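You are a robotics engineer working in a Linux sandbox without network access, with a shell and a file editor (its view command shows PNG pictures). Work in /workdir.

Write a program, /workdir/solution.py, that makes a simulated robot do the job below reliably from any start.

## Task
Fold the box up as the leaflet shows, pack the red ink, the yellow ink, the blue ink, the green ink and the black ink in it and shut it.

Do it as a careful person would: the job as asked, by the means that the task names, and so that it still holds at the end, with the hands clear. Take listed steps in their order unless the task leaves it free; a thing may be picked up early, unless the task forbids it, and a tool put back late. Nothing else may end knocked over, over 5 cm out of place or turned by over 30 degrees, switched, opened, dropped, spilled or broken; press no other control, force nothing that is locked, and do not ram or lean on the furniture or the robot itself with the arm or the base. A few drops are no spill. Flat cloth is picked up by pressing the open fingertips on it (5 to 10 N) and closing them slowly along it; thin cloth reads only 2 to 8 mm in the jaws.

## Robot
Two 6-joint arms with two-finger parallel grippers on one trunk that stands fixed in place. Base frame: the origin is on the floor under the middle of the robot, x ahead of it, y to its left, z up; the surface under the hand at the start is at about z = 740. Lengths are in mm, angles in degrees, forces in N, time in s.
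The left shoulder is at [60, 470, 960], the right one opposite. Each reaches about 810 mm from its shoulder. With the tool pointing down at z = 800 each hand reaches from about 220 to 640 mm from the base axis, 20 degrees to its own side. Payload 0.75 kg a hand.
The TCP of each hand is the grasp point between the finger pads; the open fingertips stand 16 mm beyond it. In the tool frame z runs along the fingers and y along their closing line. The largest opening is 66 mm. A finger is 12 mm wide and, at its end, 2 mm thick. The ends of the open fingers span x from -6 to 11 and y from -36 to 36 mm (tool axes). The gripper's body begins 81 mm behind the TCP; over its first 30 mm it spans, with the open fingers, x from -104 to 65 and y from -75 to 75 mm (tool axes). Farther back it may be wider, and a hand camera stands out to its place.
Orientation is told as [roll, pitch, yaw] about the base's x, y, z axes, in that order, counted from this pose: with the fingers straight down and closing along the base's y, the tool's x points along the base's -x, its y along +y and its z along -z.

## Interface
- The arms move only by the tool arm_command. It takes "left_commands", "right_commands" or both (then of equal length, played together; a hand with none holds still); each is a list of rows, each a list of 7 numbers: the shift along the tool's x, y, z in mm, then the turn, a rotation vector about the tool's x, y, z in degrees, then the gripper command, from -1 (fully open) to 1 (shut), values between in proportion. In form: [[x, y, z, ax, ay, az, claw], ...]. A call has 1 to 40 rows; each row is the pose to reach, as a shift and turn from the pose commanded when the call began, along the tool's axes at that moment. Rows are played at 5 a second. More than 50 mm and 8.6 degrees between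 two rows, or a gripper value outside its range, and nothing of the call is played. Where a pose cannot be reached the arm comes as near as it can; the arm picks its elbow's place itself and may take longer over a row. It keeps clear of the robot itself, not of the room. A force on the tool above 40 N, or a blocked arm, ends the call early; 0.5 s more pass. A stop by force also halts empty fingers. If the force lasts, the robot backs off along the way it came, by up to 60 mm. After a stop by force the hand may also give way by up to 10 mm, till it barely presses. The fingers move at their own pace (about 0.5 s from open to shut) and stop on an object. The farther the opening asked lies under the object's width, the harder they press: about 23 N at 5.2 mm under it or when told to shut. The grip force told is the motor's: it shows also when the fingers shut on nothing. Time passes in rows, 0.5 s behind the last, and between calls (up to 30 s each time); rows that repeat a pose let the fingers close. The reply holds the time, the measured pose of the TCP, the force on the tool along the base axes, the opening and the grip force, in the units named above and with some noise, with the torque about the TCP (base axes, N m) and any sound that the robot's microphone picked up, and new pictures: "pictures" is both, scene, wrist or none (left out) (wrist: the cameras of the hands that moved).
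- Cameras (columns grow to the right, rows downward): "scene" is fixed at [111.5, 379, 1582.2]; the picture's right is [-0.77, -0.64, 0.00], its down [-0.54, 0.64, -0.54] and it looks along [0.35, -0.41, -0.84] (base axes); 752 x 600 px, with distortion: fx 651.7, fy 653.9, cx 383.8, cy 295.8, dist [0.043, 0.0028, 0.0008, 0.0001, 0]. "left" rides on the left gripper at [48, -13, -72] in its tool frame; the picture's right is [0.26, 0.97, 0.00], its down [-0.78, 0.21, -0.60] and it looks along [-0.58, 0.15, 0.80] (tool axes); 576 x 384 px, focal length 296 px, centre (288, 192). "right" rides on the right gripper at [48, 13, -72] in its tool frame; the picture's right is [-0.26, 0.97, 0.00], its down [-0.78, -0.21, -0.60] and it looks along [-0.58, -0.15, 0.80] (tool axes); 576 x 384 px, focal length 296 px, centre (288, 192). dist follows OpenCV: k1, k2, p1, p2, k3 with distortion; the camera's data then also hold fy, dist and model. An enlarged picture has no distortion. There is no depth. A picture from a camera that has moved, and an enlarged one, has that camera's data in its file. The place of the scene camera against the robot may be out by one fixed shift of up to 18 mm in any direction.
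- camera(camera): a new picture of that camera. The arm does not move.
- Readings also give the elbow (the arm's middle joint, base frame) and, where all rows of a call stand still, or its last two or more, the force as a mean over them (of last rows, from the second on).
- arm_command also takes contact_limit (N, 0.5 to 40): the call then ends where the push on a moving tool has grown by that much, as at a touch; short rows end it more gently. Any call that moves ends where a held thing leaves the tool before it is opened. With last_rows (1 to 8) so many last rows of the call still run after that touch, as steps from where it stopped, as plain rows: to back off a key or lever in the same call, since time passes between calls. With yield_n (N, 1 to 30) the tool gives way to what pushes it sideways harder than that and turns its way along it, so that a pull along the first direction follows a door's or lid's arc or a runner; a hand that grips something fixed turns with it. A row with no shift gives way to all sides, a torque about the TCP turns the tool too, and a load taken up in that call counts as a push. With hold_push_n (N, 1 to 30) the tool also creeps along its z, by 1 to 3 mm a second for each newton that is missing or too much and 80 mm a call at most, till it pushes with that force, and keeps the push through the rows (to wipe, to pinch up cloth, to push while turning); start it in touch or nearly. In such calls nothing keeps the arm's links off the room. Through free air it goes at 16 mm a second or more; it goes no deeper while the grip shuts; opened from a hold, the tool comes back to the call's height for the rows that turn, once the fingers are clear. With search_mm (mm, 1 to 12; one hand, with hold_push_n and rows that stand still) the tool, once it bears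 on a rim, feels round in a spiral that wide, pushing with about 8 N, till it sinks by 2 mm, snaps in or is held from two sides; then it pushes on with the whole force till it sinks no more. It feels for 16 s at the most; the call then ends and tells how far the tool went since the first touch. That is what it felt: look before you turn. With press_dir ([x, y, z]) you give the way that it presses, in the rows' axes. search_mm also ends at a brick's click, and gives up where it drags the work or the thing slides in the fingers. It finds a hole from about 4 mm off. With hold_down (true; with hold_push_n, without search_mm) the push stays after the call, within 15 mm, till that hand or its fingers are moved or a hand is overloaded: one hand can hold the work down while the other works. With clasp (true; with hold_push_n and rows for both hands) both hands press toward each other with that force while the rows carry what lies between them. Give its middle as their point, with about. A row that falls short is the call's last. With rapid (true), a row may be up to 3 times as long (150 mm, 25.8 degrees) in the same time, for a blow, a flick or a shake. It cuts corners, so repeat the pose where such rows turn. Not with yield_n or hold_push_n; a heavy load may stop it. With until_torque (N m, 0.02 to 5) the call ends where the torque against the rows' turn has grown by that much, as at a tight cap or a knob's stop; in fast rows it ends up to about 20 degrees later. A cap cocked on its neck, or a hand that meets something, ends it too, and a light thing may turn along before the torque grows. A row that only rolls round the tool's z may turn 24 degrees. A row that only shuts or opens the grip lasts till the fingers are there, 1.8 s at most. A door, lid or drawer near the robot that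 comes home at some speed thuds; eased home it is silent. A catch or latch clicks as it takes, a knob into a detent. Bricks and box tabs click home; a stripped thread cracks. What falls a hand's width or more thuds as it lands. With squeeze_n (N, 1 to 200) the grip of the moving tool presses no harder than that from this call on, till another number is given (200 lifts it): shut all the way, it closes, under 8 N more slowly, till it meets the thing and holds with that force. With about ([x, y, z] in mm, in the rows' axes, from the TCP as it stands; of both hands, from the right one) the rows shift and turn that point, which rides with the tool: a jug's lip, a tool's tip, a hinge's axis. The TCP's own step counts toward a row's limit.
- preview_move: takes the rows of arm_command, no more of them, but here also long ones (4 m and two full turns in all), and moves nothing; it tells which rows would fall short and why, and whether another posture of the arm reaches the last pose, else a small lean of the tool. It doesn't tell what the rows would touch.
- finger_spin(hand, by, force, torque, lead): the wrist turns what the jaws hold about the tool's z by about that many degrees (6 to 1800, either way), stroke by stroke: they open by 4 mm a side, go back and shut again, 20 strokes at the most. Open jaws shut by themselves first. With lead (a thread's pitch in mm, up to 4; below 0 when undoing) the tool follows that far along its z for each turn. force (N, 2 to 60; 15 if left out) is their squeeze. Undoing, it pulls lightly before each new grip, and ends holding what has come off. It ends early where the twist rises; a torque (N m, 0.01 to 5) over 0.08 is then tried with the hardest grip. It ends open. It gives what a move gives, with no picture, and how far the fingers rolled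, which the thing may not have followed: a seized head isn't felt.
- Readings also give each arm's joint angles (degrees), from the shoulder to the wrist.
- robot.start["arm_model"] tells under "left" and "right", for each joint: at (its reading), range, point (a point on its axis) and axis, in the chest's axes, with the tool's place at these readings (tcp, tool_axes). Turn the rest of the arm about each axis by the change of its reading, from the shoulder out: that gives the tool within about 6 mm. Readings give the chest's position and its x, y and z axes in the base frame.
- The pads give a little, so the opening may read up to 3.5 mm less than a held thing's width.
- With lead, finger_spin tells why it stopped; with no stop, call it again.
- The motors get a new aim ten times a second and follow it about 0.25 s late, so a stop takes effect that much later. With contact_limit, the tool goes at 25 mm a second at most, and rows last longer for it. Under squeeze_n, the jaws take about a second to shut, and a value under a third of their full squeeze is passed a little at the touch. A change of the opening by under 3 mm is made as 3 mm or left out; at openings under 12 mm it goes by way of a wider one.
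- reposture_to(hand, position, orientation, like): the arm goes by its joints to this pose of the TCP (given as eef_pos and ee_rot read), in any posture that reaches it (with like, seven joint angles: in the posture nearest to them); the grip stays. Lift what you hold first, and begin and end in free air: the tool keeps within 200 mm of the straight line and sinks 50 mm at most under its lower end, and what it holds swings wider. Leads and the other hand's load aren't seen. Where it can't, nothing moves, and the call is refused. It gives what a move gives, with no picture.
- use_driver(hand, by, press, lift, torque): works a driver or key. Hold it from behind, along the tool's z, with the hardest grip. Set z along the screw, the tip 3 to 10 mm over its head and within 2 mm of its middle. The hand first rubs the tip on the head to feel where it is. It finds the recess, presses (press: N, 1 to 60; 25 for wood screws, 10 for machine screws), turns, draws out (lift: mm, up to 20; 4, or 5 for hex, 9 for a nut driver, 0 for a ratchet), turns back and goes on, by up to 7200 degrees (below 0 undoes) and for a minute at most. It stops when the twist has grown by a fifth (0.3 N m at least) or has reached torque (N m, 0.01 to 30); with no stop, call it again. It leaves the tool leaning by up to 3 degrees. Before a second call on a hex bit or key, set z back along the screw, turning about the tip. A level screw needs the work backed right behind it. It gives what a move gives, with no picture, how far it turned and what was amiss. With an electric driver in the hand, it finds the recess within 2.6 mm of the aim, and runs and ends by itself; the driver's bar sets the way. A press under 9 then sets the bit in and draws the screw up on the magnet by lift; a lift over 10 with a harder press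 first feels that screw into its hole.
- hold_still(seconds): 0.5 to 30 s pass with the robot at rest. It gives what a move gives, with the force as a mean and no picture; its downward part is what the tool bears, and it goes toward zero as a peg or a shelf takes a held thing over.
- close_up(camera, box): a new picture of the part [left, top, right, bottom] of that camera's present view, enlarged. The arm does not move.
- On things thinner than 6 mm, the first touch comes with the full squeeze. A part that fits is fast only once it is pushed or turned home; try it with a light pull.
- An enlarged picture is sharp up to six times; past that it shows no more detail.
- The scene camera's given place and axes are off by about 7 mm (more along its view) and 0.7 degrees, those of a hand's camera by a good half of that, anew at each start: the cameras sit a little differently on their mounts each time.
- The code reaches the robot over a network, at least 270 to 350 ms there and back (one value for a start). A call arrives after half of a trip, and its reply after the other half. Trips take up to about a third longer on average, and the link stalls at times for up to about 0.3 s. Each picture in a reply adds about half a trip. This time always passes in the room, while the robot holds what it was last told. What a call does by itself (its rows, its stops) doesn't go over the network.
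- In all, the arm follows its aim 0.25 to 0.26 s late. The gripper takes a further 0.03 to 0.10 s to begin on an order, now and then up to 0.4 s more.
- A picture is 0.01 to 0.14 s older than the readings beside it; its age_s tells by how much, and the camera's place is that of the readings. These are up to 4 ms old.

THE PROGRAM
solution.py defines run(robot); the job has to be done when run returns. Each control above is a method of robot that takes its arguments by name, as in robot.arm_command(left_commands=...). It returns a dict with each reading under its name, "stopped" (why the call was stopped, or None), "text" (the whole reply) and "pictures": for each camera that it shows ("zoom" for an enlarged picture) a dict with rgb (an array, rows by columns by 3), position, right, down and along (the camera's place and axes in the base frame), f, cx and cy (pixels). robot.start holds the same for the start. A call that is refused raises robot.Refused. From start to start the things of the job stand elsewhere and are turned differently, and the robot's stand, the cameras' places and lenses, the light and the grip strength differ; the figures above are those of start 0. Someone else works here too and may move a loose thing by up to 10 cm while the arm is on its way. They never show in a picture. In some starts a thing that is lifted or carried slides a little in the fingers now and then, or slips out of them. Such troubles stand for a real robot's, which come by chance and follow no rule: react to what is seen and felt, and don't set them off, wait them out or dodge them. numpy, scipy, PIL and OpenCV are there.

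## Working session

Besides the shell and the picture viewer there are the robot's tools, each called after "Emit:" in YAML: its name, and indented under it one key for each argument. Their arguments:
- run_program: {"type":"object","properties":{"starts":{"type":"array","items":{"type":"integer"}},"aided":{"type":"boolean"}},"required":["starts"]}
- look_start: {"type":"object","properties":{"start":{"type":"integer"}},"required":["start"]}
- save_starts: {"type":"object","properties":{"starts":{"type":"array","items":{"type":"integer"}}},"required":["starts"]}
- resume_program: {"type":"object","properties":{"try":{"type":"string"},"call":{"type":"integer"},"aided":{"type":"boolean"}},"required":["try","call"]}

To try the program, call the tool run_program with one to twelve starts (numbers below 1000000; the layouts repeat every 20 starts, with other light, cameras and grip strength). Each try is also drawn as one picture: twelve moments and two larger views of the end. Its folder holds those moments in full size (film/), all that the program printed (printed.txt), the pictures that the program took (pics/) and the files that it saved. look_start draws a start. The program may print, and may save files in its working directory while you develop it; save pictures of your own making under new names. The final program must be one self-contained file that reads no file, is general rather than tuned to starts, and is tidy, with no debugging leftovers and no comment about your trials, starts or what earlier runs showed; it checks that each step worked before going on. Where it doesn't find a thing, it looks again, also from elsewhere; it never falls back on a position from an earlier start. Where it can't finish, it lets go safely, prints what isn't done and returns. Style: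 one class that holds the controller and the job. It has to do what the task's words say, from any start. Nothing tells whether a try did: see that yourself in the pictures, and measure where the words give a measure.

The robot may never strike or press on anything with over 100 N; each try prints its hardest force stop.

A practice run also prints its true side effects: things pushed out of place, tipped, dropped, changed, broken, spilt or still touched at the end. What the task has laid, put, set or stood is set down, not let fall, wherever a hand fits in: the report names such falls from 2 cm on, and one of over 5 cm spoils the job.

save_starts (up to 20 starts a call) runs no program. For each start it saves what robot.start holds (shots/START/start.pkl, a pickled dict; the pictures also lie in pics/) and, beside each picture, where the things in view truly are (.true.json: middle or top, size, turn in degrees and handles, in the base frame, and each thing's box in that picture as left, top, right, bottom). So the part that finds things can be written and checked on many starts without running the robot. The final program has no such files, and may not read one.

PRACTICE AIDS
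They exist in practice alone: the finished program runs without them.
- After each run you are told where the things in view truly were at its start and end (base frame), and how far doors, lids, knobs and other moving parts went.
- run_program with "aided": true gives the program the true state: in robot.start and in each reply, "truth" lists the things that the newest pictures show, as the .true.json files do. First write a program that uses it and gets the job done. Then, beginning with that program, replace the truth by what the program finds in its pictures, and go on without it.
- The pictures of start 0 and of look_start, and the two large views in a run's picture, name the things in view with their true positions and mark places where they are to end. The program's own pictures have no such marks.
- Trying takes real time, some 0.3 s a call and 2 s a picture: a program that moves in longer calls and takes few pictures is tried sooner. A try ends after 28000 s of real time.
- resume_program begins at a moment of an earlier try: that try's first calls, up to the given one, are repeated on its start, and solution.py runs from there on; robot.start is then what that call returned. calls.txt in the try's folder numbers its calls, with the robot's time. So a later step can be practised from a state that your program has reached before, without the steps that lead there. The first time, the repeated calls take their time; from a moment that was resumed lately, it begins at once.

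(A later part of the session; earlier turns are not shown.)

```bash
cd /workdir; cat > cmp <<'E'
#!/bin/bash
# cmp RUN 'step regex' 'line regex'
for d in /workdir/runs/$(printf %03d $1)_start*; do s=${d##*start}; awk -v s=$s -v a="$2" -v b="$3" '/^==/{p=($0~a); next} p&&$0~b{sub(/^ +/,""); print s": "$0}' $d/printed.txt | cut -c1-${4:-150}; done
E
chmod +x cmp; ./cmp 47 'side up' ' pried | top |s:[0-9]'; echo; ./cmp 47 'raise the front' 'pried|top|fw:'; echo;  ./cmp 47 'roll the' 'bent|rolled|pinched|heard' | grep -v "^13: [456][0-9][0-9]" 
```

```text
0: 136 pried [44 -2 23] F [17  2 -4] fs=23 d(1 1 -1) 
0: 140 top [-22   4  26] F [11  6  6] fs=136 d(1 1 -1) 
0: 146 see q0.77 (365 -182 176) fs:81 e(-0 0 -0)  | fs=81
0: 199 pried [47 -1 22] F [10  2 -8] ns=24 d(-3 -1 2) 
0: 203 top [-12  -2  20] F [11  3 16] ns=137 nbe=-3 nfe=-3 d(-8 -3 5) 
0: 209 see q0.95 (430 -180 183) ns:82 e(2 1 -1)  | ns=84
11: 97 pried [45 -1 19] F [21  4 -5] fs=21 d(2 0 -2) 
11: 101 top [-21   4  26] F [9 5 6] fs=136 d(2 0 -2) 
11: 107 see q0.88 (361 -183 179) fs:82 e(-1 0 -0)  | fs=81
11: 121 pried [44  1 21] F [11  2 -8] ns=23 d(-2 -2 1) 
11: 125 top [-11  -1  17] F [ 9  2 10] ns=134 d(-8 -5 5) 
11: 131 see q0.95 (426 -182 182) ns:81 e(0 2 0)  | ns=82
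13: 161 pried [44  0 17] F [23  5 -5] fs=20 d(1 1 -1) 
13: 165 top [-20   4  22] F [11  5  7] fs=136 d(3 2 -1) 
13: 171 see q0.90 (355 -189 179) fs:80 e(-1 -1 -0)  | fs=81
13: 185 pried [45 -1 19] F [ 10   3 -10] ns=22 d(-2 -1 2) 
13: 189 top [-12  -3  16] F [ 8  3 11] ns=134 d(-8 -3 5) 
13: 195 see q0.93 (427 -183 181) ns:82 e(0 0 -0)  | ns=82
17: 154 pried [46 -1 17] F [21  5 -6] fs=19 d(3 1 -1) 
17: 158 top [-20   4  24] F [11  4  6] fs=136 d(3 1 -1) 
17: 164 see q0.76 (362 -187 176) fs:80 e(-0 -1 -1)  | fs=81
17: 217 pried [46 -1 19] F [12  3 -9] ns=22 d(-1 -1 1) 
17: 221 top [-10  -5  16] F [ 9  3 10] ns=132 d(-8 -4 6) 
17: 227 see q0.93 (432 -177 185) ns:80 e(-0 0 -0)  | ns=81
19: 208 pried [46 -1 20] F [23  5 -4] fs=22 d(2 -0 -1) 
19: 212 top [-20   3  25] F [11  6  5] fs=136 d(2 -0 -1) 
19: 218 see q0.93 (370 -185 175) fs:80 e(-1 1 -0)  | fs=81
19: 270 pried [44 -1 22] F [ 9  3 -8] ns=26 d(-1 -1 2) 
19: 274 top [-19   0  19] F [14  8 20] nfe=-8 ns=140 nbe=-8 d(-3 -2 3) 
19: 280 VISION q0.94 (428 -178 181) ns:86 e(-1 0 -1) nfe+13 nbe+13 | nfe=-13 ns=87 nbe=-13
5: 163 pried [44 -1 18] F [24  7 -5] fs=21 d(1 2 -1) 
5: 167 top [-21   5  23] F [12  6  5] fs=135 d(1 2 -2) 
5: 173 see q0.79 (364 -180 179) fs:81 e(0 -1 -0)  | fs=81
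5: 187 pried [46 -2 19] F [ 11   2 -10] ns=22 d(-3 -1 2) 
5: 191 top [-10  -3  16] F [ 8  4 11] ns=132 d(-10 -3 5) 
5: 197 see q0.96 (426 -180 182) ns:81 e(1 -1 0)  | ns=81

0: 384 pried [77  9 62] F [14  8  1]  d(-1 0 0) 
0: 388 top [ 4  3 91] F [16  8  0] wt=8 d(-2 2 0) 
0: 394 see q0.95 (348 -187 180) fw:5 e(2 -0 -1)  | iw=3
0: 403 pried [77  6 59] F [14  6  1] fw=21 wt=23 iw=12 d(-1 1 1) 
0: 407 top [ 4  1 89] F [18  9  0] fw=75 wt=21 iw=11 d(-1 1 1) 
0: 413 see q0.90 (348 -186 180) fw:51 e(1 -1 -1) fw+9 wt-12 | fw=42 wt=12 iw=6
11: 303 pried [75 10 60] F [13  7  1]  d(0 0 -1) 
11: 307 top [ 2  4 88] F [13  7  0] wt=8 d(0 0 -1) 
11: 313 see q0.98 (343 -184 180) fw:4 e(-1 0 0)  | iw=4
11: 322 pried [76  6 58] F [16  8  2] fw=21 wt=22 iw=14 d(0 -1 -0) 
11: 326 top [ 2  1 90] F [15  8  1] fw=77 wt=19 iw=11 d(0 -1 -0) 
11: 332 see q0.92 (343 -183 180) fw:52 e(-0 0 0) fw+8 wt-11 | fw=43 wt=11 iw=6
13: 369 pried [75  6 58] F [15 10  1]  d(1 -0 1) 
13: 373 top [ 3  0 90] F [17  8  1] ffe=88 fw=82 wt=10 iw=5 d(1 1 -0) 
13: 379 see q0.90 (350 -188 180) fw:49 e(-1 0 -0)  | ffe=84 fw=46 wt=5 iw=1
17: 430 pried [74  7 62] F [12  7  1]  d(1 0 1) 
17: 434 top [ 2  5 90] F [14  8  1] wt=7 d(-0 1 -0) 
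17: 440 see q0.94 (349 -187 180) fw:6 e(-1 -1 -0)  | iw=4
17: 449 pried [77  7 58] F [17  8  2] iw=14 fw=20 wt=22 d(0 0 0) 
17: 453 top [ 2  1 89] F [16  8  1] iw=12 fw=77 wt=19 ffe=87 d(0 0 0) 
17: 459 see q0.89 (348 -186 180) fw:52 e(-0 -0 -0) fw+8 wt-10 | iw=6 fw=44 wt=10 ffe=84
19: 488 pried [75 11 58] F [16  7  0]  d(-0 -0 -0) 
19: 492 top [ 2  6 87] F [15  9  0] wt=8 d(-1 -0 -0) 
19: 498 see q0.98 (348 -184 180) fw:6 e(0 -0 -0) fw+6 | iw=4
19: 507 pried [78  8 57] F [19  9  2] fw=18 wt=23 iw=15 d(-1 0 0) 
19: 511 top [ 2  0 89] F [17  9  1] ns=85 fw=75 wt=20 iw=13 ffe=86 d(-1 -1 0) 
19: 517 see q0.90 (348 -183 180) fw:52 e(0 0 -0) fw+9 wt-11 | fw=42 wt=11 iw=7 ffe=84
5: 371 pried [77  8 58] F [14  8  1]  d(-1 2 1) 
5: 375 top [ 5  2 88] F [17  9  1] nfe=86 iw=9 wt=22 fw=75 d(-2 2 -0) 
5: 381 see q0.89 (349 -187 180) fw:50 e(1 -1 -0) wt-12 fw+8 | iw=4 wt=12 fw=43

0: 424 bent [ 48 -62  49] F [  7 -15  13] ns=82 nfe=108 fw=92 wt=50 iw=31 d(-1 2 1) op41/0
0: 427 rolled [ 48 -76  20] F [ 6 -9  6] ns=88 nfe=89 fw=88 wt=73 iw=88 fs=88 d(-1 2 1) op41/2
0: 430 pinched [ 47 -69   7] F [  3 -14   0] wt=69 iw=111 d(-2 -1 -0) op9/15
0: ! 435 ['heard: click, click']
11: 343 bent [ 48 -57  51] F [  8 -19  16] fw=93 wt=47 iw=30 nfe=107 d(0 -0 -0) op41/0
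11: 346 rolled [ 48 -71  25] F [ 4 -7  8] fw=88 wt=60 iw=90 nfe=89 ns=86 fs=86 d(0 -0 -0) op41/2
11: 349 pinched [ 48 -69   8] F [ 1 -6 -2] iw=120 ffe=90 d(-2 -0 -0) op9/11
11: ! 354 ['heard: click, click']
13: 389 bent [ 46 -59  51] F [ 10 -21  16] fs=79 fw=95 wt=58 ns=78 iw=13 nfe=123 d(2 1 -0) op41/0
13: 392 rolled [ 45 -72  23] F [ 7 -9  7] fs=91 fw=89 wt=98 ns=91 iw=54 nfe=90 d(2 1 -0) op40/2
13: 395 pinched [ 46 -69   7] F [-2 -2 -3] ffe=90 wt=70 ns=88 iw=110 d(1 1 -0) op8/30
13: ! 402 ['heard: click, click', 'stopped in row 8 (right hand): the force on the tool passed its limit at 40 N (the readings are from after the']
17: 470 bent [ 47 -60  51] F [ 10 -20  15] nfe=113 iw=22 fw=94 wt=53 d(1 1 1) op40/0
17: 473 rolled [ 46 -73  23] F [ 5 -6  7] ns=90 nfe=90 iw=52 fs=90 fw=88 wt=97 d(1 1 1) op41/1
17: 476 pinched [ 47 -71  10] F [-2  0 -1] iw=109 wt=71 d(-1 1 1) op8/33
17: ! 483 ['heard: click, click']
19: 528 bent [ 49 -58  49] F [  7 -17  10] nfe=107 fw=92 wt=48 iw=36 d(0 1 -0) op41/0
19: 531 rolled [ 49 -72  19] F [ 5 -9  5] nfe=90 ns=90 fw=89 wt=94 iw=66 fs=90 d(0 -0 -0) op40/1
19: 570 bent [ 47 -87  77] F [ 5 -8  2]  d(1 1 -0) op30/0
19: 573 rolled [ 47 -80  12] F [  6 -15   2]  d(1 1 -0) op40/0
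19: 576 pinched [ 47 -67   4] F [-3  2 -2]  d(-1 2 -0) op8/21
19: ! 579 ['heard: click, click']
5: 393 bent [ 49 -61  50] F [  9 -23  16] nfe=113 iw=18 wt=56 fw=94 d(-0 2 1) op41/0
5: 396 rolled [ 48 -76  20] F [ 6 -9  4] nfe=90 ns=89 iw=72 wt=88 fw=88 fs=89 d(-0 2 1) op41/1
5: 399 pinched [ 46 -70  10] F [-1 -5  0] iw=110 wt=70 d(-2 -2 1) op9/16
5: ! 401 ['heard: click, click']
```

```bash
cd /workdir; ./cmp 47 'raise the back' ' under | 100 |bw:' 130; ./cmp 47 'wing in' ' top |bw:' 130 | grep -v "^0:"; ./cmp 47 'fold the flap' ' top |bw:' 130| grep -v "^0:"; for s in 11 17 0 13 5 19; do ./pr 47_$s | grep -m1 -B6 "^== " | grep inks | cut -c1-150; done
```

```text
0: 468 under [ 13 270  39] F [-6 -1 -7]  d(-8 -8 2) op0/18
0: 470 100 [ 11  46 195] F [ 6  6 -2] lid=11 d(-10 -7 2) op0/18
0: 475 see q0.84 (364 -78 181) bw:45 e(2 -2 -0) lid-11 | bw=44
11: 386 under [  5 274  41] F [-5  0 -7]  d(-5 -10 0) op0/20
11: 388 100 [  7  45 197] F [ 7  7 -2] flap=2 lid=11 d(-7 -6 0) op0/20
11: 393 see q0.93 (366 -77 180) bw:45 e(-0 -1 0) lid-11 | bw=44
17: 516 under [  6 270  39] F [-7  0 -8]  d(-0 -7 1) op0/26
17: 518 100 [  1  42 197] F [ 6  6 -2] nbe=90 lid=11 flap=3 d(-1 -3 1) op0/25
17: 523 see q0.88 (364 -79 180) bw:46 e(-1 0 -1)  | bw=44 nbe=85 lid=0
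19: 611 under [ -2 269  40] F [-8 -1 -8]  d(0 -6 0) op0/24
19: 613 100 [  2  41 194] F [ 8  9 -2] nbe=90 lid=12 flap=2 d(-1 -3 0) op0/24
19: 618 VISION q0.96 (364 -81 180) bw:46 e(-0 1 0) bw+46 | nbe=85 lid=0
5: 433 under [  6 270  40] F [-7  1 -8]  d(-6 -6 1) op0/26
5: 435 100 [ 11  44 194] F [ 8  7 -2] lid=12 flap=3 d(-7 -4 2) op0/26
5: 440 VISION q0.91 (365 -81 180) bw:47 e(0 1 -1) lid-14 | bw=44
11: 401 top [ 72 174 111] F [12  6  1] flap=-12 nW=143 lid=-10 d(-1 0 1) op4/25
11: 407 see q0.94 (367 -77 181) bw:41 nW:85 e(1 -0 1)  | flap=-2 nW=86 lid=-7
11: 415 top [-67 142 134] F [-11  -2  -2] flap=-29 fW=148 d(0 1 0) op3/25
11: 421 see q0.95 (368 -77 181) bw:44 fW:87 e(-0 -1 -0)  | flap=-10 lid=-8 fW=88
17: 531 top [ 74 173 110] F [11  6  2] lid=-14 nW=142 flap=-13 d(-2 1 2) op4/33
17: 537 see q0.93 (367 -78 180) bw:46 nW:84 e(-1 -0 -1)  | lid=-8 nW=85 flap=-2
17: 545 top [-69 143 135] F [-11  -2   0] lid=-4 fbe=87 fW=147 flap=-26 d(1 -1 1) op3/33
17: 551 see q0.89 (367 -78 181) bw:46 fW:87 e(-1 -0 -0)  | lid=-9 fW=88 flap=-8
19: 626 top [ 73 174 111] F [13  7  0] nW=143 lid=-10 flap=-12 d(-1 -1 1) op4/33
19: 632 VISION q0.97 (367 -80 180) bw:46 nW:87 e(0 0 0) bw+45 | nW=86 flap=-1
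19: 640 top [-68 140 137] F [-10  -2   1] fW=149 flap=-25 d(1 -1 1) op2/33
19: 646 VISION q0.96 (367 -80 181) bw:45 fW:88 e(-1 -0 -0) bw+45 | lid=-8 fW=89 flap=-8
5: 448 top [ 72 174 110] F [13  6  2] lid=-6 nW=144 flap=-12 d(-1 0 1) op4/33
5: 454 see q0.96 (366 -80 180) bw:46 nW:86 e(1 -0 -1)  | nW=86 flap=-1
5: 462 top [-67 141 137] F [-13  -1   1] nbe=87 lid=-5 flap=-23 fW=146 d(0 0 1) op3/33
5: 468 see q0.88 (365 -81 181) bw:46 fW:87 e(-0 0 -0)  | lid=-9 flap=-6 fW=88
11: 429 top [ -6 231  63] F [5 7 3] flap=123 d(1 0 -1) op2/25
11: 435 VISION q0.98 (368 -78 181) bw:30 flap:72 e(-1 0 -0) bw-14 | flap=71
17: 559 top [ -1 231  62] F [6 8 3] flap=123 d(1 0 0) op2/33
17: 565 see q0.83 (366 -83 180) bw:34 flap:77 e(-1 5 -1) bw-10 flap+6 | flap=71
19: 654 top [ -6 233  57] F [5 8 3] flap=122 d(2 1 -1) op2/33
19: 660 VISION q0.92 (366 -80 180) bw:30 flap:71 e(-0 -0 0) bw+30 | flap=70
5: 476 top [ -3 230  65] F [7 8 3] flap=123 d(-0 1 -1) op2/33
5: 482 see q0.90 (364 -82 180) bw:33 flap:72 e(1 0 -0) bw-11 | nbe=84 flap=72
   47 inks red[419 115]e2 yellow[327 199]e3 blue[515  70]e1 green[403 198]e1 black[574 157]e2
   51 inks red[419 114]e1 yellow[328 202]e1
   47 inks red[517  40]e3 yellow[383  52]e3 blue[ 594 -152]e2 green[303 -20]e2 black[537 -34]e2
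   51 inks red[518  37]e5 yellow[383  52]e3 blue[ 597 -156]e6 green[303 -20]e2 black[539 -36]e4
   48 inks red[294 244]e4 yellow[375 153]e3 blue[460 155]e3 green[454 231]e4 black[616 194]e3
   52 inks yellow[375 153]e3 black[616 194]e3
   47 inks red[363 -19]e3 yellow[457 -29]e3 blue[458  99]e3 green[596 -35]e3 black[343  57]e3
   51 inks red[363 -19]e3 yellow[457 -32]e5 blue[458  99]e3 green[598 -38]e6 black[343  57]e3
   48 inks red[320   7]e2 yellow[640  40]e2 blue[427  23]e2 green[366 116]e3 black[524  64]e2
   52 inks red[320   7]e2 yellow[641  40]e2 blue[427  23]e2 green[366 116]e3 black[525  64]e2
   47 inks red[509 147]e1 yellow[346  80]e2 blue[453   7]e1 green[304 181]e2 black[529 -28]e1
   51 inks red[509 147]e1 yellow[346  80]e1 blue[452   8]e0 green[304 181]e2 black[528 -27]e1
```

View /workdir/runs/047_start17/film.png

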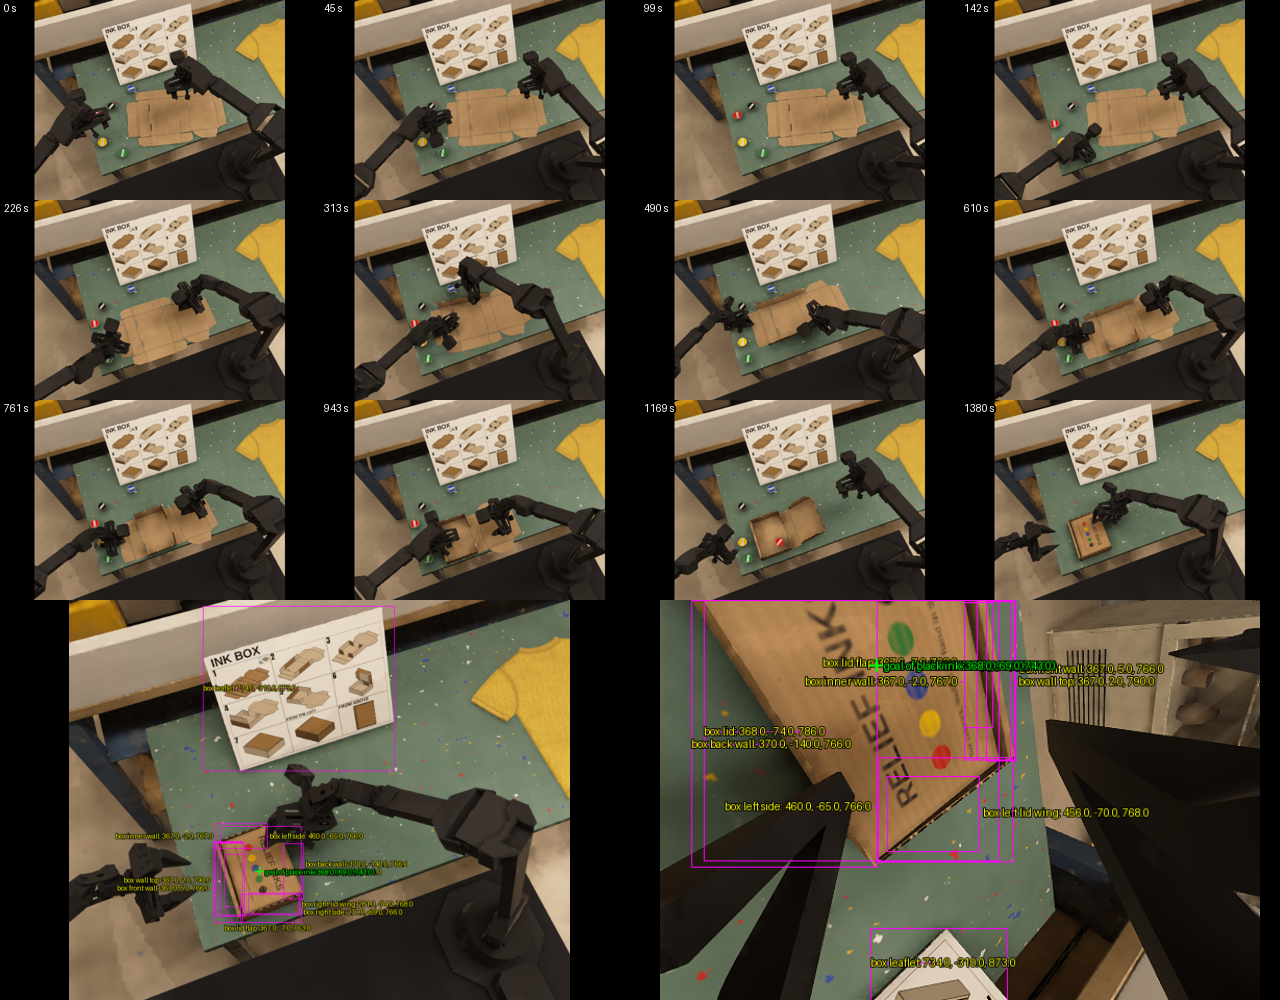

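```bash
cd /workdir/dev; wc -l parts/*; cat parts/00_head.py parts/05_blank.py parts/10_arm.py
```

```text
  176 parts/00_head.py
  111 parts/05_blank.py
  240 parts/10_arm.py
   77 parts/20_cam.py
  146 parts/30_calib.py
  134 parts/40_track.py
   99 parts/45_inks.py
  112 parts/50_hold.py
  161 parts/60_fold.py
  103 parts/65_lid.py
  125 parts/70_pack.py
   52 parts/75_shut.py
   86 parts/90_job.py
 1622 total
"""Folds a roll-end mailer box from its flat blank, packs five ink pots in it and shuts it."""
from collections import Counter, namedtuple
from itertools import product

import cv2
import numpy as np
from scipy.ndimage import gaussian_filter, map_coordinates
from scipy.optimize import least_squares, minimize
from scipy.spatial import cKDTree
from scipy.spatial.transform import Rotation

HANDS = ("left", "right")
OTHER = {"left": "right", "right": "left"}
UP = np.array([0.0, 0.0, 1.0])

# Arm: link lengths (mm); joint limits, how far a pose may ask for more, the easy range, and the lag that friction causes (degrees).
UPPER_ARM = np.array([59.55, 0.0, 300.0])
FOREARM = 300.0
WRIST_TO_TCP = 199.7
JOINT_LOW = np.array([-170.0, -100.0, 16.0, -171.0, -101.0, -171.0])
JOINT_HIGH = np.array([170.0, 68.0, 174.0, 171.0, 122.0, 171.0])
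JOINT_SLACK = np.array([0.0, 0.0, 0.0, 0.0, 0.0, 20.0])
EASY_LOW = np.array([-165.0, -95.0, 36.0, -105.0, 14.0, -166.0])
EASY_HIGH = np.array([165.0, 67.0, 169.0, 105.0, 117.0, 166.0])
JOINT_SIGN = {"left": np.array([-1, 1, 1, -1, 1, -1]), "right": np.ones(6)}
JOINT_LAG = np.array([0.13, 0.44, 0.3, 0.14, 0.27, 0.13])
JOINT_STIFFNESS = np.array([200.0, 240.0, 300.0, 150.0, 200.0, 20.0])
NOMINAL_TOOL = np.array([[1, 0, 0, 2.3], [0, 1, 0, 0], [0, 0, 1, 16.0], [0, 0, 0, 1]])
FULL_OPEN = 66.0
CARD = 3.0
POT_RADIUS, POT_HEIGHT = 21.0, 21.0
# How high a pot is carried: over the other pots, and over the box's walls.
LOW_CARRY, HIGH_CARRY = 36.0, 64.0
SETTING_TIME = 7.0
# The table's colour as logarithms of red, green and blue over green.
TABLE_TINT = np.array([-0.16, 0.0, -0.13])
# The part of the table in the arms' reach, as a grid of points.
MAP_STEP = 2.0
TABLE_MAP = np.stack(np.meshgrid(np.arange(180, 760, MAP_STEP), np.arange(-420, 420, MAP_STEP), 0.0, indexing="ij"), -1)[:, :, 0]
INKS = ("red", "yellow", "blue", "green", "black")
# Where a hand looks at the blank from: swivel, dip, roll and distance.
BLANK_LOOKOUTS = ((0, 70, 0, 230), (35, 55, 60, 170), (-40, 60, -70, 170), (0, 45, 100, 150), (20, 75, -100, 130), (-25, 50, 20, 120))
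# Where a hand looks for the pots from: x, y and the azimuth of its fingers.
INK_LOOKOUTS = (("left", 430, 90, -70), ("left", 480, 200, -20), ("left", 400, -60, -80), ("left", 330, 150, -110), ("right", 440, -130, 60))
# Where the box's floor lies for each stage of the work, so that both arms reach what they need.
STATIONS = {"far side": (360, -180), "near side": (422, -180), "far ears": (355, -205), "front wall": (345, -185),
            "roll": (340, -100), "lid": (365, -80)}

# A pose of the fingertips, with the opening to have there and the force to push with.
Waypoint = namedtuple("Waypoint", "pose opening force", defaults=(None, (0.0, 0.0, 0.0)))


def unit(v):
    v = np.asarray(v, float)
    return v / np.linalg.norm(v)


def turn(axis, degrees):
    """Rotation matrix about an axis (0, 1, 2 or a vector)."""
    x, y, z = np.eye(3)[axis] if np.isscalar(axis) else unit(axis)
    cross = np.array([[0, -z, y], [z, 0, -x], [-y, x, 0]])
    a = np.radians(degrees)
    return np.eye(3) + np.sin(a) * cross + (1 - np.cos(a)) * cross @ cross


def pose(rotation=None, position=(0, 0, 0)):
    m = np.eye(4)
    if rotation is not None:
        m[:3, :3] = rotation
    m[:3, 3] = position
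    return m


def shift(x=0.0, y=0.0, z=0.0):
    return pose(None, (x, y, z))


def small_pose(v):
    """Pose from a shift (mm) and a rotation vector (degrees)."""
    return pose(Rotation.from_rotvec(v[3:6], degrees=True).as_matrix(), v[:3])


def hinge(point, axis, degrees):
    r = turn(axis, degrees)
    return pose(r, np.asarray(point) - r @ point)


def inverse(m):
    return pose(m[:3, :3].T, -m[:3, :3].T @ m[:3, 3])


def apply(m, points):
    return np.asarray(points, float) @ m[:3, :3].T + m[:3, 3]


def rotation_vector(r):
    return Rotation.from_matrix(r[:3, :3]).as_rotvec(degrees=True)


def blend(a, b, s):
    r = Rotation.from_rotvec(s * rotation_vector(inverse(a) @ b), degrees=True).as_matrix()
    return pose(a[:3, :3] @ r, a[:3, 3] + s * (b[:3, 3] - a[:3, 3]))


def aim(position, along, closing):
    """Hand pose from the fingertips' place, the way they point and their closing line."""
    z = unit(along)
    y = unit(np.asarray(closing, float) - z * (z @ closing))
    return pose(np.column_stack([np.cross(y, z), y, z]), position)


def heading(azimuth, dip):
    """Unit vector at an azimuth, pointing down by dip degrees."""
    a, d = np.radians([azimuth, dip])
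    return np.array([np.cos(a) * np.cos(d), np.sin(a) * np.cos(d), -np.sin(d)])


def facing(azimuth, dip, roll=0.0):
    """Hand attitude with the fingers along a heading; without roll they close along a level line."""
    return aim([0, 0, 0], heading(azimuth, dip), heading(azimuth + 90, 0)) @ pose(turn(2, roll))


def scooping(way, lean, tilt, finger, twist=0.0, opening=FULL_OPEN):
    """Hand pose with one open fingertip at the origin, its inner face turned against `way` and up by `lean`."""
    inward = -turn(2, twist) @ [*way, 0.0]
    face = turn(np.cross(inward, UP), lean) @ inward
    along = turn(face, tilt) @ turn(np.cross(inward, UP), lean) @ -UP
    return aim([0, 0, 0], along, face * finger) @ shift(y=finger * opening / 2)


def block(low, high, spacing=8.0):
    """Points that fill a block."""
    axes = [np.linspace(a, b, 2 + int(abs(b - a) / spacing)) for a, b in zip(low, high)]
    return np.stack(np.meshgrid(*axes), -1).reshape(-1, 3)


def hand_shape(opening):
    """Points on the fingers and the body of a hand, from the point between the fingertips."""
    fingers = [(x, side * (opening / 2 + y), -back) for side in (-1, 1) for back in np.arange(0, 76, 4.0)
               for x in np.linspace(-4.8 - 0.34 * back, 4.8 + 0.3 * back, 3 + int(back / 12)) for y in (0.09 * back, 2.7 + 0.31 * back)]
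    return np.vstack([fingers, block((-24, -75, -125), (20, 75, -97), 14), block((-22, -opening / 2 - 22, -97), (20, opening / 2 + 22, -75), 14),
                      block((-107, -24, -152), (-60, 24, -108), 16), block((20, -25, -110), (64, 25, -84), 14), block((-32, -36, -235), (28, 36, -150), 20)])


def clearance(tree, hand_pose, shape, enough):
    """How far a hand stays from the points of a search tree, up to `enough` mm."""
    return min(tree.query(apply(hand_pose, shape), distance_upper_bound=enough)[0].min(), enough)


def ramp(value, low, high):
    return np.clip((value - low) / (high - low), 0, 1)


def correlation(a, b):
    a, b = a - a.mean(), b - b.mean()
    return a @ b / np.sqrt((a @ a) * (b @ b) + 1e-9)


def yaw_of(m):
    return np.degrees(np.arctan2(m[1, 0], m[0, 0]))


def wrap(degrees):
    return (degrees + 180.0) % 360.0 - 180.0


class GiveUp(Exception):
    """A step cannot be finished."""


class OutOfReach(GiveUp):
    """A planned pose lies outside the arm's range."""


class Stopped(GiveUp):
    """The robot ended a move early."""


# The blank, lying flat. Origin: under the middle of its floor; y runs from the front to the lid.
HALF_OUTLINE = np.array([
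    (0, -173.2), (33, -173.2), (34.8, -176.2), (66.3, -176.2), (68, -173.2), (86, -173.2), (89, -126.4), (89, -120.8),
    (93, -120.8), (93, -75.5), (92, -71.5), (92, -69), (95, -69), (95, -128.7), (127.8, -128.7), (138, -109), (138, -69),
    (139.8, -69), (139.8, 69), (138, 69), (138, 104.5), (128, 124.3), (95, 124.3), (95, 69), (91.5, 69), (91.5, 120.9),
    (87.6, 120.9), (87.6, 127), (95, 128.5), (105.5, 136), (117, 150.5), (127.3, 171), (127.3, 232), (87.6, 247),
    (87.6, 254.5), (82.5, 254.5), (70.7, 293.9)])
OUTLINE = np.vstack([HALF_OUTLINE, (HALF_OUTLINE * [-1, 1])[:0:-1]])
SLOTS = [np.array([(a, -63.6), (b, -63.6), (b, -68.2), (a, -68.2)]) for a, b in ((32, 69), (-69, -32))]


def edge_points(polygons, spacing, shortest=8.0):
    """Points along the polygons' sides, on the card's upper face, and the outward normals there."""
    points, normals = [], []
    for polygon in polygons:
        for a, b in zip(polygon, np.roll(polygon, -1, 0)):
            length = np.linalg.norm(b - a)
            if length >= shortest:
                way = (b - a) / length
                for s in np.linspace(2.5, length - 2.5, max(2, int(length / spacing))):
                    points.append([*(a + way * s), CARD])
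                    normals.append([way[1], -way[0], 0.0])
    return np.array(points), np.array(normals)


def mirrored(half):
    return np.vstack([half, (np.array(half) * [-1, 1])[::-1]])


def side_panels(name, s):
    flip = lambda points: (np.array(points, float) * [s, 1])[::s]
    return {
        f"{name} side": ("floor", (91.5 * s, 0), (s, 0), flip([(91.5, -69), (139.8, -69), (139.8, 69), (91.5, 69)])),
        f"{name} front ear": (f"{name} side", (116 * s, -68), (0, -1), flip([(95, -68), (95, -128.7), (127.8, -128.7), (138, -109), (138, -68)])),
        f"{name} back ear": (f"{name} side", (116 * s, 68), (0, 1), flip([(95, 68), (138, 68), (138, 104.5), (128, 124.3), (95, 124.3)])),
        f"{name} wing": ("lid", (86.7 * s, 200), (s, 0), flip([(86.7, 127), (95, 128.5), (105.5, 136), (117, 150.5), (127.3, 171), (127.3, 232), (86.7, 247)])),
    }


# Each panel: its parent, a point on its crease, the way it extends from there, and its outline.
PANELS = {
    "floor": (None, (0, 0), (1, 0), mirrored([(91.5, -71.5), (91.5, 71.5)])),
    "front wall": ("floor", (0, -71.5), (0, -1), mirrored([(93, -119.6), (93, -71.5)])),
    "wall top": ("front wall", (0, -119.6), (0, -1), mirrored([(89, -126.4), (89, -119.6)])),
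    "inner wall": ("wall top", (0, -126.4), (0, -1), mirrored([(33, -173.2), (34.8, -176.2), (66.3, -176.2), (68, -173.2), (86, -173.2), (89, -126.4)])),
    "back wall": ("floor", (0, 71.5), (0, 1), mirrored([(91.5, 71.5), (91.5, 119.5)])),
    "lid": ("back wall", (0, 119.5), (0, 1), mirrored([(86.7, 119.5), (86.7, 253)])),
    "flap": ("lid", (0, 253), (0, 1), mirrored([(82.9, 253), (70.7, 293.9)])),
    **side_panels("near", 1), **side_panels("far", -1)}


def panel_poses(angles):
    """Where each panel lies in the box's frame, for the creases' angles (0 where none is given)."""
    poses = {"floor": np.eye(4)}
    for name, (parent, point, way, _) in PANELS.items():
        if parent:
            poses[name] = poses[parent] @ hinge([*point, CARD / 2], np.cross([*way, 0], UP), angles.get(name, 0.0))
    return poses


def panel_map():
    """The flat blank at one pixel to the millimetre, with each panel's number."""
    image = np.full((2 * MAP_CENTRE, 2 * MAP_CENTRE), -1, np.int16)
    for number, (_, _, _, outline) in enumerate(PANELS.values()):
        cv2.fillPoly(image, [np.round(outline + MAP_CENTRE).astype(np.int32)], number)
    return image


def panel_edges():
    """Points on all panels' edges, their outward normals, their panels and the creases they lie on (else 0)."""
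    rows = []
    for number, (name, (_, _, _, outline)) in enumerate(PANELS.items()):
        points, normals = edge_points([outline] + SLOTS * (name == "floor"), 4.0, 4.5)
        points[:, 2], crease = CARD / 2, np.zeros(len(points), int)
        for other, (child, (parent, point, way, shape)) in enumerate(PANELS.items()):
            if parent and name in (parent, child):
                along = np.array([way[1], way[0]])
                crease[(np.abs((points[:, :2] - point) @ way) < 1.5) & (points[:, :2] @ along > (shape @ along).min())
                       & (points[:, :2] @ along < (shape @ along).max())] = other
        rows.append((points, normals, np.full(len(points), number), crease))
    return [np.concatenate(column) for column in zip(*rows)]


def moved_by(name):
    """The creases that a panel hangs on."""
    return [name] + moved_by(PANELS[name][0]) if PANELS[name][0] else []


MAP_CENTRE = 300
PANEL_MAP = panel_map()
EDGE_POINTS, EDGE_NORMALS, EDGE_PANELS, EDGE_CREASES = panel_edges()
CREASES = list(PANELS)[1:]
RANGES = {"back wall": (0, 98), "lid": (-11, 100), "front wall": (0, 98)}
HANGS_ON = np.array([[crease in moved_by(name) for crease in CREASES] for name in PANELS])
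SIDES, ENDS = {1: "near", -1: "far"}, {1: "back", -1: "front"}
# The angles of the tray's creases once the tabs are in their slots.
LOCKED = {"front wall": 90.0, "wall top": 82.0, "inner wall": 98.0, "near side": 89.0, "far side": 89.0, "near front ear": 90.0, "far front ear": 90.0}

# The left hand's way in rolling the front wall: the three creases' angles, its lean, opening and push, and its gap to the card.
BENDING = ((48, 4, 3, 40, 30, 0, 6), (60, 9, 7, 36, 30, 2, 3), (70, 15, 12, 32, 32, 3, 3), (80, 22, 17, 28, 36, 4, 3),
           (88, 30, 24, 25, 40, 5, 2), (91, 45, 40, 25, 42, 7, 1))
EASING = ((90, 30, 5, 25, 40, 0, 3), (65, 25, 5, 30, 34, 0, 4), (48, 25, 5, 30, 34, 0, 12))
ROLLING = ((60, 32, 6, 28, 34, 1, 3), (72, 40, 7, 26, 38, 2, 3), (80, 50, 8, 25, 44, 3, 2), (82, 68, 10, 22, 50, 4, 1),
           (83, 88, 12, 18, 54, 5), (84, 94, 35, 12, 48, 6), (86, 94, 58, 6, 40, 6))
# And on from there till it pinches the wall: its inner fingertip's y and z, its opening, lean and force.
PINCHING = ((-44, 21, 40, 3, (0, -2, 0)), (-39, 14, 40, 0, (0, 2, -3)), (-39, 7, 40, 0, (0, 0, -1)), (-48, 7, 30, 0, (0, -3, 0)),
            (-56, 7, 19, 0, (0, -2, 0)), (-64, 7, 2))
# The pots' places in the box.
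SEATS = ((42, 28), (-42, 28), (42, -26), (-42, -26), (0, 1))


class InkBoxPacker:
    """The controller of both arms and the job."""

    def __init__(self, robot):
        self.robot = robot
        self.reading = robot.start
        chest = np.array(robot.start["chest position"])
        self.shoulder = {h: chest + robot.start["arm_model"][h]["point"][1] for h in HANDS}
        self.offset = {h: np.zeros(6) for h in HANDS}
        self.tool = {h: NOMINAL_TOOL for h in HANDS}
        self.mount = {h: inverse(self.read_tcp(h)) @ self.camera_pose(robot.start["pictures"][h]) for h in HANDS}
        self.command = {h: self.read_tcp(h) for h in HANDS}
        self.goal = {h: self.read_joints(h) for h in HANDS}
        self.lead = {h: np.zeros(6) for h in HANDS}
        self.force = {h: np.zeros(3) for h in HANDS}
        self.opening = {h: FULL_OPEN for h in HANDS}
        self.scene = {k: v for k, v in robot.start["pictures"]["scene"].items() if k != "rgb"}
        self.scene_pose = self.camera_pose(self.scene)
        self.balance = {camera: (0.02, np.zeros(3, np.float32)) for camera in (*HANDS, "scene")}
        self.table, self.leaflet = 740.0, (560.0, 160.0)
        self.box, self.angles, self.set_creases = None, {}, set()
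        self.holding, self.wall_grip = {h: None for h in HANDS}, None
        self.inks, self.packed, self.clicks = {}, set(), 0
        self.bare = np.zeros(TABLE_MAP.shape[:2], np.uint8)

    # ---------------------------------------------------------------- kinematics

    def read_tcp(self, hand):
        r = Rotation.from_euler("xyz", self.reading[hand + "_ee_rot"], degrees=True).as_matrix()
        return pose(r @ np.diag([-1.0, 1.0, -1.0]), self.reading[hand + "_eef_pos"])

    def read_joints(self, hand):
        coarse = np.array(self.reading[hand + "_joint angles"])[[0, 1, 3, 4, 5, 6]] * JOINT_SIGN[hand]
        fine = self.solve_joints(hand, self.read_tcp(hand), coarse)
        return fine if fine is not None and np.abs(fine - coarse).max() < 0.5 else coarse

    def links(self, hand, q):
        """Elbow, wrist and the pose of the TCP for the joint angles q."""
        r = turn(2, q[0]) @ turn(1, q[1])
        elbow = self.shoulder[hand] + r @ UPPER_ARM
        r = r @ turn(1, q[2])
        wrist = elbow + FOREARM * r[:, 2]
        r = r @ turn(2, q[3]) @ turn(1, q[4]) @ turn(2, q[5])
        return elbow, wrist, pose(r, wrist + WRIST_TO_TCP * r[:, 2])

    def solve_joints(self, hand, tcp, near):
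        """The joint angles nearest to `near` that give this TCP pose, or None."""
        w = tcp[:3, 3] - WRIST_TO_TCP * tcp[:3, 2] - self.shoulder[hand]
        span, upper = np.linalg.norm(w), np.linalg.norm(UPPER_ARM)
        if not 60.0 < span < upper + FOREARM:
            return None
        waist = np.degrees(np.arctan2(w[1], w[0]))
        lean = np.arctan2(np.hypot(w[0], w[1]), w[2])
        first = lean - np.arccos((upper**2 + span**2 - FOREARM**2) / (2 * upper * span))
        second = np.degrees(lean + np.arccos((FOREARM**2 + span**2 - upper**2) / (2 * FOREARM * span)))
        first = np.degrees(first - np.arctan2(UPPER_ARM[0], UPPER_ARM[2]))
        r = (turn(2, waist) @ turn(1, second)).T @ tcp[:3, :3]
        wrist = np.degrees([np.arctan2(r[1, 2], r[0, 2]), np.arccos(np.clip(r[2, 2], -1, 1)),
                            np.arctan2(r[2, 1], -r[2, 0])])
        options = [near[3:] + wrap(o - near[3:]) for o in (wrist, wrist * [1, -1, 1] + [180, 0, 180])]
        return np.r_[waist, first, second - first, min(options, key=lambda o: np.abs(o - near[3:]).sum())]

    def hand_at(self, hand, q):
        """True pose of the point between the fingertips for the joint readings q."""
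        return self.links(hand, q + self.offset[hand])[2] @ self.tool[hand]

    def joints_for(self, hand, target, near):
        q = self.solve_joints(hand, target @ inverse(self.tool[hand]), near + self.offset[hand])
        if q is not None:
            q = q - self.offset[hand]
            allowed = np.clip(q, JOINT_LOW, JOINT_HIGH)
            if np.all(np.abs(q - allowed) <= JOINT_SLACK):
                return allowed
        raise OutOfReach(f"the {hand} hand cannot reach {np.round(target[:3, 3])}")

    def where(self, hand):
        return self.hand_at(hand, self.read_joints(hand))

    def target(self, hand):
        return self.hand_at(hand, self.goal[hand])

    def give(self, hand, q):
        """How far the joints sag under the arm's weight, and how far friction makes them lag (degrees)."""
        elbow, wrist, tcp = self.links(hand, q)
        outward = heading(q[0], 0.0)
        load = outward @ (elbow - self.shoulder[hand] + 0.62 * (wrist - elbow) + 0.1 * (tcp[:3, 3] - wrist)) / 1000.0
        return np.array([0, 0.19 + 3.14 * load, 0.34, 0, 0.07, 0]), JOINT_LAG + [0, 1.87 * max(load, 0.0), 0, 0, 0, 0]

    def strain(self, hand, q, force):
        """How far the joints' aims must lie beyond q for the fingertips to push with this force."""
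        elbow, wrist, _ = self.links(hand, q)
        r, axes = np.eye(3), []
        for axis, angle in zip((2, 1, 1, 2, 1, 2), q):
            axes.append(r[:, axis])
            r = r @ turn(axis, angle)
        levers = (self.hand_at(hand, q)[:3, 3] - np.array([self.shoulder[hand]] * 2 + [elbow] + [wrist] * 3)) / 1000.0
        return np.degrees((np.cross(axes, levers) @ force) / JOINT_STIFFNESS)

    # ---------------------------------------------------------------- motion

    def plan(self, hand, waypoints, step):
        """Rows of (joint angles, opening, force) along straight lines through the waypoints."""
        q, opening, force = self.goal[hand], self.opening[hand], self.force[hand]
        here, rows = self.hand_at(hand, q), []
        for point in waypoints:
            point = point if isinstance(point, Waypoint) else Waypoint(point)
            wider = 0.0 if point.opening is None else point.opening - opening
            harder = np.asarray(point.force, float) - force
            way = inverse(here) @ point.pose
            count = int(np.ceil(max(np.linalg.norm(way[:3, 3]) / step, np.linalg.norm(rotation_vector(way)) / min(5.5, 0.5 * step),
                                    np.linalg.norm(harder) / 6.0, 0.5)))
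            for s in np.arange(1, count + 1) / count:
                q = self.joints_for(hand, blend(here, point.pose, s), q)
                rows.append((q, opening + s * wider, force + s * harder))
            here, (_, opening, force) = point.pose, rows[-1]
        return rows

    def plan_swing(self, hand, target, opening=None):
        """Rows straight through joint space to the target, for long moves in free air."""
        start, end, count = self.goal[hand], self.posture(hand, target), 1
        while True:
            qs = [start + (end - start) * i / count for i in range(count + 1)]
            tcps = [self.links(hand, q)[2] for q in qs]
            ways = [inverse(a) @ b for a, b in zip(tcps, tcps[1:])]
            excess = max(max(np.linalg.norm(w[:3, 3]) / 28.0, np.linalg.norm(rotation_vector(w)) / 6.0) for w in ways)
            excess = max(excess, np.abs(end - start).max() / count / 10.0)
            if excess <= 1.0:
                return [(q, self.opening[hand] if opening is None else opening, np.zeros(3)) for q in qs[1:]]
            count = max(count + 1, int(count * excess))

    def posture(self, hand, target):
        """Joint angles for a pose, with the wrist bent downward."""
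        q = self.solve_joints(hand, target @ inverse(self.tool[hand]), np.array([0, 0, 0, 0, 90.0, 0]))
        if q is None:
            raise OutOfReach(f"the {hand} hand cannot reach {np.round(target[:3, 3])}")
        if q[4] < 0:
            q[3:] = wrap(q[3:] * [1, -1, 1] + [180, 0, 180])
        return self.joints_for(hand, target, q)

    def play(self, plans, **options):
        """Plays planned rows, with each joint aimed ahead by its sag, lag and strain."""
        count = max(len(rows) for rows in plans.values())
        plans = {h: rows + rows[-1:] * (count - len(rows)) for h, rows in plans.items()}
        for first in range(0, count, 40):
            commands = {}
            for hand, rows in plans.items():
                origin, commands[hand + "_commands"] = inverse(self.command[hand]), []
                for q, opening, force in rows[first:first + 40]:
                    sag, lag = self.give(hand, q)
                    aimed = q + self.strain(hand, q, force)
                    change = aimed - self.goal[hand] - self.strain(hand, self.goal[hand], self.force[hand])
                    self.lead[hand] = np.clip(self.lead[hand] + 3.0 * change, -lag, lag)
                    self.goal[hand], self.opening[hand], self.force[hand] = q, opening, force
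                    wanted = self.links(hand, aimed + self.lead[hand] - sag)[2]
                    way = inverse(self.command[hand]) @ wanted
                    length = max(1.0, np.linalg.norm(way[:3, 3]) / 46.0, np.linalg.norm(rotation_vector(way)) / 8.0)
                    self.command[hand] = blend(self.command[hand], wanted, 1.0 / length)
                    row = origin @ self.command[hand]
                    claw = float(np.clip(1.0 - 2.0 * opening / FULL_OPEN, -1.0, 1.0))
                    commands[hand + "_commands"].append([*map(float, row[:3, 3]), *map(float, rotation_vector(row)), claw])
            self.note(self.robot.arm_command(**commands, **options))
            if self.reading["stopped"] or "short by" in self.reading["text"]:
                for hand in HANDS:
                    self.goal[hand], self.command[hand], self.force[hand] = self.read_joints(hand), self.read_tcp(hand), np.zeros(3)
                raise Stopped(self.reading["stopped"] or "a row fell short")

    def move(self, hand, *waypoints, step=24.0, **options):
        return self.play({hand: self.plan(hand, waypoints, step)}, **options)

    def swing(self, hand, target, opening=None):
        return self.play({hand: self.plan_swing(hand, target, opening)})

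    def glide(self, hand, places, target):
        """Takes the fingertips through places to a pose, with the wrist's joints turning evenly all the way."""
        start, end = self.goal[hand], self.posture(hand, target)
        path = np.array([self.target(hand)[:3, 3], *places, target[:3, 3]])
        lengths = np.r_[0.0, np.cumsum(np.linalg.norm(np.diff(path, axis=0), axis=1))]
        count, rows = 1 + int(max(lengths[-1] / 16.0, np.abs(end - start).max() / 4.5)), []
        for s in np.arange(1, count + 1) / count:
            q, place = start + s * (end - start), [np.interp(s * lengths[-1], lengths, column) for column in path.T]
            q[:3] = least_squares(lambda arm: self.hand_at(hand, np.r_[arm, q[3:]])[:3, 3] - place, q[:3], bounds=(JOINT_LOW[:3], JOINT_HIGH[:3])).x
            rows.append((q, self.opening[hand], np.zeros(3)))
        return self.play({hand: rows})

    def grip(self, hand, opening, rows=3, **options):
        return self.play({hand: [(self.goal[hand], opening, self.force[hand])] * rows}, **options)

    def wait(self, seconds):
        self.note(self.robot.hold_still(seconds=seconds))

    def note(self, reply):
        self.reading = reply
        self.clicks += sum(line.count("click") for line in reply["text"].splitlines() if line.startswith("heard"))

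    def anchor(self, hand):
        """Sends the arm to its goal as an absolute pose, so that the pose which rows count from is known."""
        q = self.goal[hand] - self.give(hand, self.goal[hand])[0]
        self.command[hand], self.lead[hand] = self.links(hand, q)[2], np.zeros(6)
        angles = Rotation.from_matrix(self.command[hand][:3, :3] @ np.diag([-1.0, 1.0, -1.0])).as_euler("xyz", degrees=True)
        self.note(self.robot.reposture_to(hand=hand, position=self.command[hand][:3, 3].tolist(), orientation=angles.tolist(),
                                          like=np.insert(q * JOINT_SIGN[hand], 2, 0.0).tolist()))

    def within_reach(self, hand, target):
        """The pose, drawn toward the shoulder as far as the arm needs it to be."""
        wrist = apply(target @ inverse(self.tool[hand]), [0, 0, -WRIST_TO_TCP]) - self.shoulder[hand]
        excess = np.hypot(*wrist[:2]) - np.sqrt(max(592.0**2 - wrist[2] ** 2, 1.0))
        return shift(*(-max(excess, 0.0) * unit(wrist[:2]))) @ target

    def at_ease(self, hand, target):
        """Whether the arm reaches a pose with room to spare and with its wrist well bent."""
        try:
            q = self.posture(hand, target)
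        except OutOfReach:
            return False
        return np.all(q > EASY_LOW) and np.all(q < EASY_HIGH)

    def raised(self, hand, target, height):
        """The pose lifted to a height over the table."""
        lift = self.table + height - target[2, 3]
        return self.within_reach(hand, shift(z=lift) @ target) if lift > 0 else target

    def rise(self, hand, height):
        return Waypoint(self.raised(hand, self.target(hand), height))

    def travel(self, hand, target, opening=None, height=120.0):
        """Takes a hand up, over and down to a pose."""
        self.let_go(hand)
        if self.target(hand)[2, 3] < self.table + height - 10:
            self.move(hand, self.rise(hand, height))
        self.swing(hand, self.raised(hand, target, height), opening)
        if self.table + height > target[2, 3] + 1:
            self.move(hand, target)

    def park(self, hand):
        """Takes a hand out to its own side, clear of the work."""
        target = shift(330, np.sign(self.shoulder[hand][1]) * 430, self.table + 260) @ facing(0, 90)
        if np.linalg.norm(self.target(hand)[:3, 3] - target[:3, 3]) > 30:
            self.travel(hand, target, FULL_OPEN, 190)
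```

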